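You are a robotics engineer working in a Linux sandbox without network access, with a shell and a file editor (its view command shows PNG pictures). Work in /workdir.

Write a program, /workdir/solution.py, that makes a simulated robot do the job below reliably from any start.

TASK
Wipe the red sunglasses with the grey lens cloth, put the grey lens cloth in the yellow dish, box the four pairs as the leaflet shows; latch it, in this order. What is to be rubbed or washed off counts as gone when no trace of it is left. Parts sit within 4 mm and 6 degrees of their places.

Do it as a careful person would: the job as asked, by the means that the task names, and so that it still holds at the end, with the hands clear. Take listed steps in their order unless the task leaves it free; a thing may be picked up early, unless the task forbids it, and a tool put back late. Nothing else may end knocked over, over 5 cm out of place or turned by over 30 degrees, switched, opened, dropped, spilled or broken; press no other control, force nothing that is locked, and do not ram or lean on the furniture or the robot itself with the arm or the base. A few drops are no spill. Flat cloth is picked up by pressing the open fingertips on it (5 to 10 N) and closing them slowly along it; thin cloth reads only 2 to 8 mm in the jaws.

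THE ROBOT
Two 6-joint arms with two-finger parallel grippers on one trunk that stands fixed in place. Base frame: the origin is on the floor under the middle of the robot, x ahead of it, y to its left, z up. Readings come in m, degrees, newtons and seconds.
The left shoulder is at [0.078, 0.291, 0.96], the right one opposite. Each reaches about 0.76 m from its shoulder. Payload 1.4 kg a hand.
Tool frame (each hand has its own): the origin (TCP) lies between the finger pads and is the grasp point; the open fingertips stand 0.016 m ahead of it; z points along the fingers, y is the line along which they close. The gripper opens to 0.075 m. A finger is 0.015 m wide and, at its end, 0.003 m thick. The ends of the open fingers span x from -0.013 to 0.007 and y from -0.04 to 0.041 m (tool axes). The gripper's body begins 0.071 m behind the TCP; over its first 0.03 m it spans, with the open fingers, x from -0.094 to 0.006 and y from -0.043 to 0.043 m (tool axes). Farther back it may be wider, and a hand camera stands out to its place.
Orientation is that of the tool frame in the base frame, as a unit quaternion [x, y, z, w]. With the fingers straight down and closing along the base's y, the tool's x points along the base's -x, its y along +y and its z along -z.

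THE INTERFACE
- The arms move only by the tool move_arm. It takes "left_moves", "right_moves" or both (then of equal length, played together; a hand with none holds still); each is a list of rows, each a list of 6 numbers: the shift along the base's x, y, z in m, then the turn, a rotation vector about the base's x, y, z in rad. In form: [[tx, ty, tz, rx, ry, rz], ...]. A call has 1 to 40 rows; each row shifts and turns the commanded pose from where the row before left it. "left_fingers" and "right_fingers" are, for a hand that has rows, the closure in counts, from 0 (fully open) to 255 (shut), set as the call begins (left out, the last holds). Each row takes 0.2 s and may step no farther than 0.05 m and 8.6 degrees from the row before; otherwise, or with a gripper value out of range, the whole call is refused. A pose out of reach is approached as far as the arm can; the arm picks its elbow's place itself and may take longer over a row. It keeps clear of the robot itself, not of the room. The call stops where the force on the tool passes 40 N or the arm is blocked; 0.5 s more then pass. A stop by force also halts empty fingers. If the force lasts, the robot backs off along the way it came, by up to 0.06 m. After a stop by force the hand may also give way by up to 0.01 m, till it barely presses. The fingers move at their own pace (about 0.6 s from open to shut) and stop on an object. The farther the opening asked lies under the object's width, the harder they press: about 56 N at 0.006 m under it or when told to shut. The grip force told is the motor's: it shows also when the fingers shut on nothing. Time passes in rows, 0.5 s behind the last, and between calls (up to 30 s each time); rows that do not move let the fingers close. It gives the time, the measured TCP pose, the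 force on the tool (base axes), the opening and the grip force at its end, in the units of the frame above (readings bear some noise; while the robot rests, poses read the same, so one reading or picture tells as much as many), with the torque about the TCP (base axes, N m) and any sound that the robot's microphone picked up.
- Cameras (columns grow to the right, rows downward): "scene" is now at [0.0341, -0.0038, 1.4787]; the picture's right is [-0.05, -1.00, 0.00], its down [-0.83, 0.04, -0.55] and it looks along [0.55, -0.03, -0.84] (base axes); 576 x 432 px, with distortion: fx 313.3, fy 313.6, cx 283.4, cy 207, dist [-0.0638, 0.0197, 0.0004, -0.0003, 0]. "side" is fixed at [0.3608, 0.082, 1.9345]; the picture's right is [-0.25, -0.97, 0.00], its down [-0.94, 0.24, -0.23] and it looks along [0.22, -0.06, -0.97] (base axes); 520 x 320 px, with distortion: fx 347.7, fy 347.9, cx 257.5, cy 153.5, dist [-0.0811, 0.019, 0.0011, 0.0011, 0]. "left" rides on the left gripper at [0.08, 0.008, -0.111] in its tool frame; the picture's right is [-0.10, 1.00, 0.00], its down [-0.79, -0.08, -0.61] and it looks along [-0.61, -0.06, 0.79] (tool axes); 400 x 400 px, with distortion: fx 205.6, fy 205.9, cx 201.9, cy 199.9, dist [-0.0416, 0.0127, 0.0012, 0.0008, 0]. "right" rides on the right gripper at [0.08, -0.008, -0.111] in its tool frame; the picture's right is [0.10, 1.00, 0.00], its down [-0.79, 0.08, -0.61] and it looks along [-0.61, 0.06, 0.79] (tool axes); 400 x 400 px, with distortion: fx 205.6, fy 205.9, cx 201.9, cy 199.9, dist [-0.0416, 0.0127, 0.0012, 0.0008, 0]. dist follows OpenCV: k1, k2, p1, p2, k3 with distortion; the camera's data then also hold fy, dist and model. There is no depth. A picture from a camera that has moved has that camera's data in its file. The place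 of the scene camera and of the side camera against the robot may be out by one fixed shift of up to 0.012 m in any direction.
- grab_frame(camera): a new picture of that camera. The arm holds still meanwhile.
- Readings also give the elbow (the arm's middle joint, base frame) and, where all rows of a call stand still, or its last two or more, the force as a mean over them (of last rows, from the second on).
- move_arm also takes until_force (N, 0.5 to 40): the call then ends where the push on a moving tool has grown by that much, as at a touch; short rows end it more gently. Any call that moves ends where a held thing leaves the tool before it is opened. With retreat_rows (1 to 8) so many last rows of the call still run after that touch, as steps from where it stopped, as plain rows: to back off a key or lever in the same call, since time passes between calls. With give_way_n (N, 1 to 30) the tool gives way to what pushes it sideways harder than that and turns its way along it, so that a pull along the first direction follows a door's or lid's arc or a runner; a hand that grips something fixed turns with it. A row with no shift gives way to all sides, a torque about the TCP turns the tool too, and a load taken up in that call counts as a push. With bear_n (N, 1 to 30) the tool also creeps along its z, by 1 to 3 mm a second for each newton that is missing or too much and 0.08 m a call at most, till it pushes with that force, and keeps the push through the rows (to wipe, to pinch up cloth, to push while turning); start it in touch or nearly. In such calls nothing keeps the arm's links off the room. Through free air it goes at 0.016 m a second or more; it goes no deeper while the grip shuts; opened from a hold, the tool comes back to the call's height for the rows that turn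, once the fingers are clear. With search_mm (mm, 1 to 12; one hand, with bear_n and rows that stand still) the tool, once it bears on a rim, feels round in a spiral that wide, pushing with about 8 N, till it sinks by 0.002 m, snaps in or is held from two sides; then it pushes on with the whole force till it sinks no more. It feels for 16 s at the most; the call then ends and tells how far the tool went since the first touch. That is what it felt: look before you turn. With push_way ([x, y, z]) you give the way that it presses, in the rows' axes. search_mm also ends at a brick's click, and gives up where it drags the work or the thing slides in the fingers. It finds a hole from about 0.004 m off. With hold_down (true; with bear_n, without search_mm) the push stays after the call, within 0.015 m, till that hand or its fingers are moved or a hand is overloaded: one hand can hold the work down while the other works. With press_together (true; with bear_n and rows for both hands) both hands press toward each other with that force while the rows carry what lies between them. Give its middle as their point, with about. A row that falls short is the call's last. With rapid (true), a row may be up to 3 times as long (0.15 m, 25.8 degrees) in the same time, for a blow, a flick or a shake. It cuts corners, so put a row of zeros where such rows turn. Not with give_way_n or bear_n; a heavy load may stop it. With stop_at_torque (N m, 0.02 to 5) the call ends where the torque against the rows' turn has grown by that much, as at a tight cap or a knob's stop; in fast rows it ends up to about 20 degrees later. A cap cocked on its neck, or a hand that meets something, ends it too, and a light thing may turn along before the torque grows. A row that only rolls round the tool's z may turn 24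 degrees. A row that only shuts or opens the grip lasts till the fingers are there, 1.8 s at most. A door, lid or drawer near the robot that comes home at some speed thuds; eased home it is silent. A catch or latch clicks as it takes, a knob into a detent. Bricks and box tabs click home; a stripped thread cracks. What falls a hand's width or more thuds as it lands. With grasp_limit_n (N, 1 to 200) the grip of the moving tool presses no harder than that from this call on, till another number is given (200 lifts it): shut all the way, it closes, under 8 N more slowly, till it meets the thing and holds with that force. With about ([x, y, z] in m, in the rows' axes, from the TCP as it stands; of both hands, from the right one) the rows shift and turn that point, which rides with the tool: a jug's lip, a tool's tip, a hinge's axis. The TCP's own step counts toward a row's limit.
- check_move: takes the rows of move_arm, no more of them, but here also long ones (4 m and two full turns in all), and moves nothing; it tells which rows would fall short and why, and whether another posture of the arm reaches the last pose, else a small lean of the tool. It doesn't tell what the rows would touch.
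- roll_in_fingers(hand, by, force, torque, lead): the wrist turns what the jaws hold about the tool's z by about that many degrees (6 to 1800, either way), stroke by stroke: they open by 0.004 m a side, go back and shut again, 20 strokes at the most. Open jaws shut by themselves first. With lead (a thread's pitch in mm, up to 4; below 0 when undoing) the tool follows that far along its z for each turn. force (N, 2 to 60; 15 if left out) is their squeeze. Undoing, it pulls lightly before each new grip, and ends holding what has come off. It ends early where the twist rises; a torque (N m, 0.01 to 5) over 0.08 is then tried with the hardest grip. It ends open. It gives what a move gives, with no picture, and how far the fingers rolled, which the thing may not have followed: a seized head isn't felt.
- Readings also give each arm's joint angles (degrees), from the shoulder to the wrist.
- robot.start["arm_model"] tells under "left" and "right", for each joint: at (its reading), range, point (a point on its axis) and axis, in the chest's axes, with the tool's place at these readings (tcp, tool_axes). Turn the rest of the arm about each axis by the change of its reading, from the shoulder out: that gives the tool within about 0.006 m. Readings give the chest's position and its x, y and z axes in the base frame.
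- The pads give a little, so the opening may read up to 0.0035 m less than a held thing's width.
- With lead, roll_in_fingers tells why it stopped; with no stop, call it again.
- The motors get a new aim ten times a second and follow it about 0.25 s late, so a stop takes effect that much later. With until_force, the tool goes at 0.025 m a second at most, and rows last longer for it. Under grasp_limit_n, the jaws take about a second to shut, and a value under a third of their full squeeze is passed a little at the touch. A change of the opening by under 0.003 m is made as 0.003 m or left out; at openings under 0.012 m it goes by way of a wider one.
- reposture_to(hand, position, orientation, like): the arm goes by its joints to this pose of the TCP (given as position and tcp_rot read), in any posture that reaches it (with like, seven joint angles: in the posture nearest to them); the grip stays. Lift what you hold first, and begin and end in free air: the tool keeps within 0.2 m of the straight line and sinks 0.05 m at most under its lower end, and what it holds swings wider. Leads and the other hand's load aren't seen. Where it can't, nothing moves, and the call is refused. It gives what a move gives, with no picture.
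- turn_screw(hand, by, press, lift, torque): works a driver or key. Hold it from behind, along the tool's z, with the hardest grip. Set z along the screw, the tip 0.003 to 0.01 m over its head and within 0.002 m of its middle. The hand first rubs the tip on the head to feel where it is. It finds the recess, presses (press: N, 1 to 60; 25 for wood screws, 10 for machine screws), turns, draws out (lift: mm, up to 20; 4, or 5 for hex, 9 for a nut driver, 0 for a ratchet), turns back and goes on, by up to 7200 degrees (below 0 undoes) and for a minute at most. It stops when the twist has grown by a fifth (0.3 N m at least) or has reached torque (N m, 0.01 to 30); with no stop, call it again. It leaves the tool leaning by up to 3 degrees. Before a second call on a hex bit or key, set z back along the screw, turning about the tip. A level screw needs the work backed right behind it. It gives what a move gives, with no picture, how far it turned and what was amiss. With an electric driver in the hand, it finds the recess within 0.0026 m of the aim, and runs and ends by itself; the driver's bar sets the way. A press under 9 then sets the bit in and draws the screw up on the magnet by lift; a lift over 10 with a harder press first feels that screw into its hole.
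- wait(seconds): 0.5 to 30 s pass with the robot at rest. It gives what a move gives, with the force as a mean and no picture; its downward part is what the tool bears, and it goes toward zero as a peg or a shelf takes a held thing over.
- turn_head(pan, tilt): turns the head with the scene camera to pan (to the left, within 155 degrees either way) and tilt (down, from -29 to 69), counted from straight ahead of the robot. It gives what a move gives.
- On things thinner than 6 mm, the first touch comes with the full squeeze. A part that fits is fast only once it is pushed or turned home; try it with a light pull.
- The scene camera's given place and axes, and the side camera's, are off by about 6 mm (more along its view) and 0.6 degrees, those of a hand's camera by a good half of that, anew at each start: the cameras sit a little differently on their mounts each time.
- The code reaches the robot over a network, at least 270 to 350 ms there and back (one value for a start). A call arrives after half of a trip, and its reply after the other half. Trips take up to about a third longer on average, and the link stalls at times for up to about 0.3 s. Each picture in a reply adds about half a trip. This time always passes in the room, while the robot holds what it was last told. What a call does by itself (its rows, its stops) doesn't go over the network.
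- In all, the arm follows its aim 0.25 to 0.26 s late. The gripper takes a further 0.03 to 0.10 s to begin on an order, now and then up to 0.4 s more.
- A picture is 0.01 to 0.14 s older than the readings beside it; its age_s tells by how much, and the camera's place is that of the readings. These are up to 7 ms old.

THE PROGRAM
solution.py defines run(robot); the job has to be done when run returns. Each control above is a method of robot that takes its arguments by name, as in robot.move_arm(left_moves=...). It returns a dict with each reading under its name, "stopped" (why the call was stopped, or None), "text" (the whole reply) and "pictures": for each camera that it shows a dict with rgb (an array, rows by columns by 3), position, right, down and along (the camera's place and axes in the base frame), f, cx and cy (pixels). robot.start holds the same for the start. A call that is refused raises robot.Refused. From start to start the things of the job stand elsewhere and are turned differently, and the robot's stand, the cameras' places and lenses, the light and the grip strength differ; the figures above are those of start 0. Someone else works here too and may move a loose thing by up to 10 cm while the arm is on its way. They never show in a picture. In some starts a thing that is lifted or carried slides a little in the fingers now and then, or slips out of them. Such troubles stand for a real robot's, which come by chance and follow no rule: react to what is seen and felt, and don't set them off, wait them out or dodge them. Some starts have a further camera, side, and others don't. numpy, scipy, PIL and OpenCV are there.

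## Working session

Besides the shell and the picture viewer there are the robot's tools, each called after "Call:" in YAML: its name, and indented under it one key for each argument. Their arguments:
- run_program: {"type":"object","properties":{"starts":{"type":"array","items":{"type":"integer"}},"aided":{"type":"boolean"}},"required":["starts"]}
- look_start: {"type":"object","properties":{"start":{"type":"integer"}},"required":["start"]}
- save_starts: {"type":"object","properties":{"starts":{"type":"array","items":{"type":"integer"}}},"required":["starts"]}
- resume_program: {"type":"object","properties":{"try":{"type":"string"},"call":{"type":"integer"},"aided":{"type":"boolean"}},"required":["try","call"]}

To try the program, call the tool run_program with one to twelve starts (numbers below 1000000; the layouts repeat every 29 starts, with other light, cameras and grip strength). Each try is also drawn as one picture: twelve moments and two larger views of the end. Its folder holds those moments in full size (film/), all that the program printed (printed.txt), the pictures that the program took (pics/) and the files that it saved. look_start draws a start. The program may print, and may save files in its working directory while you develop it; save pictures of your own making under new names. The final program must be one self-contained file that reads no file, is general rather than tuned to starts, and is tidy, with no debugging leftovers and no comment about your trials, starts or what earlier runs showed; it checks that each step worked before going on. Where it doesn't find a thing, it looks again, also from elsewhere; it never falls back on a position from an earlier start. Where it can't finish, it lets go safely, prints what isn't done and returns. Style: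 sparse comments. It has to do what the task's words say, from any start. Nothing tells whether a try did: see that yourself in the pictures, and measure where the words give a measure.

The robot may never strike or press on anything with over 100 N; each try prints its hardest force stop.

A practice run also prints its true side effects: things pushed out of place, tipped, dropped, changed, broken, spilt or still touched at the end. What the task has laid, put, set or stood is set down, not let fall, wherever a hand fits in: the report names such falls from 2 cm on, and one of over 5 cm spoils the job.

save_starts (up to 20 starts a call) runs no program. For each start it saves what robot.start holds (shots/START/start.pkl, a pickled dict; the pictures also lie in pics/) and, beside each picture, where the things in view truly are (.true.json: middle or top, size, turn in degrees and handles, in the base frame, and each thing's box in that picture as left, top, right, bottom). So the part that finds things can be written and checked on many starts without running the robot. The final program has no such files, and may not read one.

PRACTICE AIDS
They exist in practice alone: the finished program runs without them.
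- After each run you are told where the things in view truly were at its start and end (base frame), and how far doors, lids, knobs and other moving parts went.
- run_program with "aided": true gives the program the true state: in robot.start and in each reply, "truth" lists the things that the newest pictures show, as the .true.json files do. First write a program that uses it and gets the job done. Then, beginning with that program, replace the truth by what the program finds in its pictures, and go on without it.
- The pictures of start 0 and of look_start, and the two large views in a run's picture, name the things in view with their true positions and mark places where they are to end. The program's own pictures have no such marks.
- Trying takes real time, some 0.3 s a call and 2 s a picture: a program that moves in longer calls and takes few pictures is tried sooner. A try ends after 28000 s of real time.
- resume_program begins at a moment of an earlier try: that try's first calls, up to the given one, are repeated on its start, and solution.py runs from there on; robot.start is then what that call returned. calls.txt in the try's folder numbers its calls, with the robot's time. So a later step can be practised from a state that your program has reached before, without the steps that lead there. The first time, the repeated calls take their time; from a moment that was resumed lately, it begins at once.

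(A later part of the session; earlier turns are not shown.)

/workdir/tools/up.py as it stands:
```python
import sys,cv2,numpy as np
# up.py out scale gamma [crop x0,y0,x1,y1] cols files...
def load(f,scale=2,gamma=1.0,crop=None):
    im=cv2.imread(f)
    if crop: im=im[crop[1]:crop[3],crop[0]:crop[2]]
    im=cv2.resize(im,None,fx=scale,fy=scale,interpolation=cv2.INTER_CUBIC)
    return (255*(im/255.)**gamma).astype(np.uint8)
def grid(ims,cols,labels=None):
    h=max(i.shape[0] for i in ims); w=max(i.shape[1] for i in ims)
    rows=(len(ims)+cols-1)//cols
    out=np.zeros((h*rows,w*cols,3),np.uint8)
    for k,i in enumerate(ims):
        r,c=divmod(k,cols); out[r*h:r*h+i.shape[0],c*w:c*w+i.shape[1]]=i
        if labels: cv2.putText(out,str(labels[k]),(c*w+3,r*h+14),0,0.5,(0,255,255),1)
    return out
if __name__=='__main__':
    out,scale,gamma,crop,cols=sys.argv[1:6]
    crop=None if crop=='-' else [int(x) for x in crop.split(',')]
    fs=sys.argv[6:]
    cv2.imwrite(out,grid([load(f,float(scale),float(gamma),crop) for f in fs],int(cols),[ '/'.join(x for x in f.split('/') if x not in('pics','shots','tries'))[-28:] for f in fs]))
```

Call:
run_program:
  starts: [15,25,26,14,39]
  aided: true

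```text
start 15: the program ran to its end; ended at 787 s after 324 calls; force stops 0; side effects: none; picture: runs/048_start15/film.png
truly, at the start (base frame, m): red sunglasses middle [0.376, 0.095, 0.776], turned -90.0 degrees; dish top [0.636, 0.119, 0.754], turned -90.0 degrees; green sunglasses middle [0.376, -0.295, 0.776], turned -90.0 degrees; orange sunglasses middle [0.373, 0.265, 0.775], turned -90.0 degrees; white sunglasses middle [0.376, -0.47, 0.776], turned -90.0 degrees; red sunglasses right temple middle [0.465, 0.17, 0.775], turned to 0.0 degrees (shut 88.0, open 0.0); red sunglasses left temple middle [0.465, 0.02, 0.775], turned to 0.0 degrees (shut 84.0, open 0.0); orange sunglasses left temple middle [0.46, 0.201, 0.776], turned to 0.0 degrees (shut 84.0, open 0.0); green sunglasses right temple middle [0.465, -0.22, 0.776], turned to 0.0 degrees (shut 88.0, open 0.0); sunglasses box middle [0.437, -0.1, 0.769], turned -90.0 degrees; brass clasp middle [0.58, -0.1, 0.991], turned to 90.0 degrees (shut 0.0, open 90.0); padded display board middle [0.437, -0.1, 0.751], turned -90.0 degrees; sunglasses box lid middle [0.573, -0.1, 0.877], turned to 100.0 degrees (shut 0.0, open 100.0); orange sunglasses right temple middle [0.46, 0.329, 0.776], turned to 0.0 degrees (shut 88.0, open 0.0); green sunglasses left temple middle [0.465, -0.37, 0.776], turned to 0.0 degrees (shut 84.0, open 0.0); white sunglasses right temple middle [0.465, -0.395, 0.775], turned to 0.0 degrees (shut 88.0, open 0.0)
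truly, at the end (base frame, m): dish top [0.636, 0.119, 0.754], turned -90.0 degrees; green sunglasses middle [0.498, -0.101, 0.782], turned -90.0 degrees; white sunglasses middle [0.407, -0.098, 0.782], turned -92.0 degrees; brass clasp middle [0.338, -0.1, 0.778], turned to 0.0 degrees (shut 0.0, open 90.0); sunglasses box lid middle [0.437, -0.101, 0.807], turned to -0.0 degrees (shut 0.0, open 100.0); sunglasses box middle [0.437, -0.101, 0.769], turned -90.0 degrees; padded display board middle [0.437, -0.1, 0.751], turned -90.0 degrees; green sunglasses right temple middle [0.505, -0.106, 0.782], turned to 88.5 degrees (shut 88.0, open 0.0); spray cap middle [0.675, -0.359, 0.848], turned -110.0 degrees; spray pump middle [0.675, -0.359, 0.799], turned -110.0 degrees; spray bottle middle [0.675, -0.359, 0.791], turned -110.0 degrees
truly, parts that move: red sunglasses right temple turns from 88 (shut) to 0 (open) degrees: 0 at the start, 0 to 88.5 on the way, 88.5 at the end; red sunglasses left temple turns from 84 (shut) to 0 (open) degrees: 0 at the start, 0 to 83.5 on the way, 83.5 at the end; orange sunglasses left temple turns from 84 (shut) to 0 (open) degrees: 0 at the start, 0 to 83.5 on the way, 83.3 at the end; green sunglasses right temple turns from 88 (shut) to 0 (open) degrees: 0 at the start, 0 to 88.5 on the way, 88.5 at the end; brass clasp turns from 0 (shut) to 90 (open) degrees: 90 at the start, -0 to 90 on the way, 0 at the end; sunglasses box lid turns from 0 (shut) to 100 (open) degrees: 100 at the start, -0 to 100 on the way, -0 at the end; orange sunglasses right temple turns from 88 (shut) to 0 (open) degrees: 0 at the start, 0 to 88.5 on the way, 88.5 at the end; green sunglasses left temple turns from 84 (shut) to 0 (open) degrees: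 0 at the start, 0 to 83.5 on the way, 83.5 at the end

start 25: the program ran to its end; ended at 928 s after 429 calls; force stops 0; side effects: none; picture: runs/048_start25/film.png
truly, at the start (base frame, m): red sunglasses middle [0.426, 0.195, 0.776], turned -90.0 degrees; dish top [0.686, 0.219, 0.754], turned -90.0 degrees; green sunglasses middle [0.426, -0.195, 0.776], turned -90.0 degrees; orange sunglasses middle [0.423, 0.365, 0.775], turned -90.0 degrees; white sunglasses middle [0.426, -0.37, 0.776], turned -90.0 degrees; red sunglasses right temple middle [0.515, 0.27, 0.775], turned to 0.0 degrees (shut 88.0, open 0.0); orange sunglasses left temple middle [0.51, 0.301, 0.776], turned to 0.0 degrees (shut 84.0, open 0.0); sunglasses box middle [0.487, 0.0, 0.769], turned -90.0 degrees; padded display board middle [0.487, 0.0, 0.751], turned -90.0 degrees; red sunglasses left temple middle [0.515, 0.12, 0.775], turned to 0.0 degrees (shut 84.0, open 0.0); green sunglasses right temple middle [0.515, -0.12, 0.776], turned to 0.0 degrees (shut 88.0, open 0.0); orange sunglasses right temple middle [0.51, 0.429, 0.776], turned to 0.0 degrees (shut 88.0, open 0.0); brass clasp middle [0.63, 0.0, 0.991], turned to 90.0 degrees (shut 0.0, open 90.0); sunglasses box lid middle [0.623, 0.0, 0.877], turned to 100.0 degrees (shut 0.0, open 100.0); green sunglasses left temple middle [0.515, -0.27, 0.776], turned to 0.0 degrees (shut 84.0, open 0.0); white sunglasses right temple middle [0.515, -0.295, 0.775], turned to 0.0 degrees (shut 88.0, open 0.0)
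truly, at the end (base frame, m): red sunglasses middle [0.409, -0.001, 0.782], turned -90.0 degrees; dish top [0.686, 0.219, 0.754], turned -90.0 degrees; green sunglasses middle [0.548, 0.001, 0.782], turned -91.0 degrees; white sunglasses middle [0.455, 0.0, 0.782], turned -90.0 degrees; brass clasp middle [0.388, 0.0, 0.778], turned to -0.0 degrees (shut 0.0, open 90.0); white sunglasses left temple middle [0.47, 0.005, 0.781], turned to 83.5 degrees (shut 84.0, open 0.0); sunglasses box lid middle [0.487, 0.0, 0.807], turned to -0.0 degrees (shut 0.0, open 100.0)
truly, parts that move: red sunglasses right temple turns from 88 (shut) to 0 (open) degrees: 0 at the start, 0 to 88.5 on the way, 88.5 at the end; orange sunglasses left temple turns from 84 (shut) to 0 (open) degrees: 0 at the start, 0 to 83.5 on the way, 83.3 at the end; red sunglasses left temple turns from 84 (shut) to 0 (open) degrees: 0 at the start, 0 to 83.5 on the way, 83.5 at the end; green sunglasses right temple turns from 88 (shut) to 0 (open) degrees: 0 at the start, 0 to 88.5 on the way, 88.5 at the end; orange sunglasses right temple turns from 88 (shut) to 0 (open) degrees: 0 at the start, 0 to 88.5 on the way, 88.5 at the end; brass clasp turns from 0 (shut) to 90 (open) degrees: 90 at the start, -0 to 90 on the way, -0 at the end; sunglasses box lid turns from 0 (shut) to 100 (open) degrees: 100 at the start, -0 to 100 on the way, -0 at the end; green sunglasses left temple turns from 84 (shut) to 0 (open) degrees: 0 at the start, 0 to 83.5 on the way, 83.5 at the end

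start 26: the program ran to its end; ended at 822 s after 367 calls; force stops 0; side effects: none; picture: runs/048_start26/film.png
truly, at the start (base frame, m): red sunglasses middle [0.426, 0.195, 0.776], turned -90.0 degrees; dish top [0.686, 0.219, 0.754], turned -90.0 degrees; green sunglasses middle [0.426, -0.195, 0.776], turned -90.0 degrees; orange sunglasses middle [0.423, 0.365, 0.775], turned -90.0 degrees; white sunglasses middle [0.426, -0.37, 0.776], turned -90.0 degrees; white sunglasses left temple middle [0.515, -0.445, 0.775], turned to 0.0 degrees (shut 84.0, open 0.0); red sunglasses left temple middle [0.515, 0.12, 0.775], turned to 0.0 degrees (shut 84.0, open 0.0); white sunglasses right temple middle [0.515, -0.295, 0.775], turned to 0.0 degrees (shut 88.0, open 0.0); green sunglasses left temple middle [0.515, -0.27, 0.776], turned to 0.0 degrees (shut 84.0, open 0.0); sunglasses box middle [0.487, 0.0, 0.769], turned -90.0 degrees; padded display board middle [0.487, 0.0, 0.751], turned -90.0 degrees; brass clasp middle [0.63, 0.0, 0.991], turned to 90.0 degrees (shut 0.0, open 90.0); sunglasses box lid middle [0.623, 0.0, 0.877], turned to 100.0 degrees (shut 0.0, open 100.0); orange sunglasses right temple middle [0.51, 0.429, 0.776], turned to 0.0 degrees (shut 88.0, open 0.0); green sunglasses right temple middle [0.515, -0.12, 0.776], turned to 0.0 degrees (shut 88.0, open 0.0)
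truly, at the end (base frame, m): red sunglasses middle [0.41, 0.0, 0.782], turned -90.0 degrees; dish top [0.686, 0.219, 0.754], turned -90.0 degrees; green sunglasses middle [0.548, 0.001, 0.782], turned -91.0 degrees; orange sunglasses middle [0.502, -0.001, 0.781], turned -91.0 degrees; white sunglasses middle [0.456, -0.001, 0.782], turned -89.0 degrees; brass clasp middle [0.388, 0.0, 0.778], turned to -0.0 degrees (shut 0.0, open 90.0); sunglasses box lid middle [0.487, 0.0, 0.807], turned to -0.0 degrees (shut 0.0, open 100.0)
truly, parts that move: white sunglasses left temple turns from 84 (shut) to 0 (open) degrees: 0 at the start, 0 to 83.5 on the way, 83.2 at the end; red sunglasses left temple turns from 84 (shut) to 0 (open) degrees: 0 at the start, 0 to 83.5 on the way, 83.5 at the end; white sunglasses right temple turns from 88 (shut) to 0 (open) degrees: 0 at the start, 0 to 88.5 on the way, 88.5 at the end; green sunglasses left temple turns from 84 (shut) to 0 (open) degrees: 0 at the start, 0 to 83.5 on the way, 83.4 at the end; brass clasp turns from 0 (shut) to 90 (open) degrees: 90 at the start, -0 to 90 on the way, -0 at the end; sunglasses box lid turns from 0 (shut) to 100 (open) degrees: 100 at the start, -0 to 100 on the way, -0 at the end; orange sunglasses right temple turns from 88 (shut) to 0 (open) degrees: 0 at the start, 0 to 88.5 on the way, 88.5 at the end; green sunglasses right temple turns from 88 (shut) to 0 (open) degrees: 0 at the start, 0 to 88.5 on the way, 87.8 at the end

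start 14: the program ran to its end; ended at 833 s after 361 calls; force stops 0; side effects: none; picture: runs/048_start14/film.png
truly, at the start (base frame, m): red sunglasses middle [0.426, 0.145, 0.776], turned -90.0 degrees; dish top [0.686, 0.169, 0.754], turned -90.0 degrees; green sunglasses middle [0.426, -0.245, 0.776], turned -90.0 degrees; orange sunglasses middle [0.423, 0.315, 0.775], turned -90.0 degrees; white sunglasses middle [0.426, -0.42, 0.776], turned -90.0 degrees; red sunglasses left temple middle [0.515, 0.07, 0.775], turned to 0.0 degrees (shut 84.0, open 0.0); red sunglasses right temple middle [0.515, 0.22, 0.775], turned to 0.0 degrees (shut 88.0, open 0.0); white sunglasses left temple middle [0.515, -0.495, 0.775], turned to 0.0 degrees (shut 84.0, open 0.0); sunglasses box middle [0.487, -0.05, 0.769], turned -90.0 degrees; white sunglasses right temple middle [0.515, -0.345, 0.775], turned to 0.0 degrees (shut 88.0, open 0.0); padded display board middle [0.487, -0.05, 0.751], turned -90.0 degrees; green sunglasses left temple middle [0.515, -0.32, 0.776], turned to 0.0 degrees (shut 84.0, open 0.0); brass clasp middle [0.63, -0.05, 0.991], turned to 90.0 degrees (shut 0.0, open 90.0); sunglasses box lid middle [0.623, -0.05, 0.877], turned to 100.0 degrees (shut 0.0, open 100.0); orange sunglasses right temple middle [0.51, 0.379, 0.776], turned to 0.0 degrees (shut 88.0, open 0.0); green sunglasses right temple middle [0.515, -0.17, 0.776], turned to 0.0 degrees (shut 88.0, open 0.0)
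truly, at the end (base frame, m): red sunglasses middle [0.411, -0.052, 0.782], turned -91.0 degrees; dish top [0.686, 0.169, 0.754], turned -90.0 degrees; green sunglasses middle [0.549, -0.05, 0.782], turned -90.0 degrees; white sunglasses middle [0.458, -0.052, 0.782], turned -91.0 degrees; brass clasp middle [0.388, -0.05, 0.778], turned to 0.0 degrees (shut 0.0, open 90.0); sunglasses box lid middle [0.487, -0.05, 0.807], turned to -0.0 degrees (shut 0.0, open 100.0); sunglasses box middle [0.487, -0.05, 0.769], turned -90.0 degrees; padded display board middle [0.487, -0.05, 0.751], turned -90.0 degrees
truly, parts that move: red sunglasses left temple turns from 84 (shut) to 0 (open) degrees: 0 at the start, 0 to 83.5 on the way, 83.5 at the end; red sunglasses right temple turns from 88 (shut) to 0 (open) degrees: 0 at the start, 0 to 88.5 on the way, 88.5 at the end; white sunglasses left temple turns from 84 (shut) to 0 (open) degrees: 0 at the start, 0 to 83.5 on the way, 83.3 at the end; white sunglasses right temple turns from 88 (shut) to 0 (open) degrees: 0 at the start, 0 to 88.5 on the way, 88.5 at the end; green sunglasses left temple turns from 84 (shut) to 0 (open) degrees: 0 at the start, 0 to 83.5 on the way, 83.5 at the end; brass clasp turns from 0 (shut) to 90 (open) degrees: 90 at the start, -0 to 90 on the way, 0 at the end; sunglasses box lid turns from 0 (shut) to 100 (open) degrees: 100 at the start, -0 to 100 on the way, -0 at the end; orange sunglasses right temple turns from 88 (shut) to 0 (open) degrees: 0 at the start, 0 to 88.5 on the way, 88.5 at the end

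start 39: the program ran to its end; ended at 1805 s after 937 calls; force stops 0; side effects: none; picture: runs/048_start39/film.png
truly, at the start (base frame, m): red sunglasses middle [0.376, 0.095, 0.776], turned -90.0 degrees; dish top [0.636, 0.119, 0.754], turned -90.0 degrees; green sunglasses middle [0.376, -0.295, 0.776], turned -90.0 degrees; orange sunglasses middle [0.373, 0.265, 0.775], turned -90.0 degrees; white sunglasses middle [0.376, -0.47, 0.776], turned -90.0 degrees; green sunglasses right temple middle [0.465, -0.22, 0.776], turned to 0.0 degrees (shut 88.0, open 0.0); sunglasses box middle [0.437, -0.1, 0.769], turned -90.0 degrees; red sunglasses right temple middle [0.465, 0.17, 0.775], turned to 0.0 degrees (shut 88.0, open 0.0); orange sunglasses left temple middle [0.46, 0.201, 0.776], turned to 0.0 degrees (shut 84.0, open 0.0); brass clasp middle [0.58, -0.1, 0.991], turned to 90.0 degrees (shut 0.0, open 90.0); padded display board middle [0.437, -0.1, 0.751], turned -90.0 degrees; sunglasses box lid middle [0.573, -0.1, 0.877], turned to 100.0 degrees (shut 0.0, open 100.0); red sunglasses left temple middle [0.465, 0.02, 0.775], turned to 0.0 degrees (shut 84.0, open 0.0); green sunglasses left temple middle [0.465, -0.37, 0.776], turned to 0.0 degrees (shut 84.0, open 0.0); white sunglasses right temple middle [0.465, -0.395, 0.775], turned to 0.0 degrees (shut 88.0, open 0.0); orange sunglasses right temple middle [0.46, 0.329, 0.776], turned to 0.0 degrees (shut 88.0, open 0.0)
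truly, at the end (base frame, m): red sunglasses middle [0.378, 0.094, 0.776], turned -90.0 degrees; dish top [0.636, 0.119, 0.754], turned -90.0 degrees; green sunglasses middle [0.501, -0.101, 0.782], turned -91.0 degrees; orange sunglasses middle [0.453, -0.101, 0.781], turned -92.0 degrees; white sunglasses middle [0.414, -0.099, 0.782], turned -92.0 degrees; red sunglasses right temple middle [0.468, 0.168, 0.775], turned to 0.3 degrees (shut 88.0, open 0.0); white sunglasses right temple middle [0.421, -0.104, 0.781], turned to 88.5 degrees (shut 88.0, open 0.0); orange sunglasses right temple middle [0.458, -0.118, 0.782], turned to 88.5 degrees (shut 88.0, open 0.0); white sunglasses left temple middle [0.429, -0.094, 0.781], turned to 83.5 degrees (shut 84.0, open 0.0); sunglasses box middle [0.439, -0.101, 0.769], turned -90.0 degrees; padded display board middle [0.437, -0.1, 0.751], turned -90.0 degrees; orange sunglasses left temple middle [0.467, -0.086, 0.782], turned to 83.3 degrees (shut 84.0, open 0.0); green sunglasses right temple middle [0.509, -0.107, 0.782], turned to 88.5 degrees (shut 88.0, open 0.0); green sunglasses left temple middle [0.516, -0.096, 0.782], turned to 83.5 degrees (shut 84.0, open 0.0); brass clasp middle [0.582, -0.101, 0.991], turned to 90.0 degrees (shut 0.0, open 90.0); sunglasses box lid middle [0.575, -0.101, 0.877], turned to 100.0 degrees (shut 0.0, open 100.0)
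truly, parts that move: green sunglasses right temple turns from 88 (shut) to 0 (open) degrees: 0 at the start, 0 to 88.5 on the way, 88.5 at the end; red sunglasses right temple turns from 88 (shut) to 0 (open) degrees: 0 at the start, 0 to 0.3 on the way, 0.3 at the end; orange sunglasses left temple turns from 84 (shut) to 0 (open) degrees: 0 at the start, 0 to 83.5 on the way, 83.3 at the end; brass clasp turns from 0 (shut) to 90 (open) degrees: 90 at the start, 90 to 90 on the way, 90 at the end; sunglasses box lid turns from 0 (shut) to 100 (open) degrees: 100 at the start, 100 to 100 on the way, 100 at the end; red sunglasses left temple turns from 84 (shut) to 0 (open) degrees: 0 at the start, 0 to 0.1 on the way, 0 at the end; green sunglasses left temple turns from 84 (shut) to 0 (open) degrees: 0 at the start, 0 to 83.5 on the way, 83.5 at the end; white sunglasses right temple turns from 88 (shut) to 0 (open) degrees: 0 at the start, 0 to 88.5 on the way, 88.5 at the end
Setback: the white pair doesn't sit in its place
Setback: the white pair doesn't sit in its place
Setback: the white pair doesn't sit in its place
Setback: the white pair doesn't sit in its place
```

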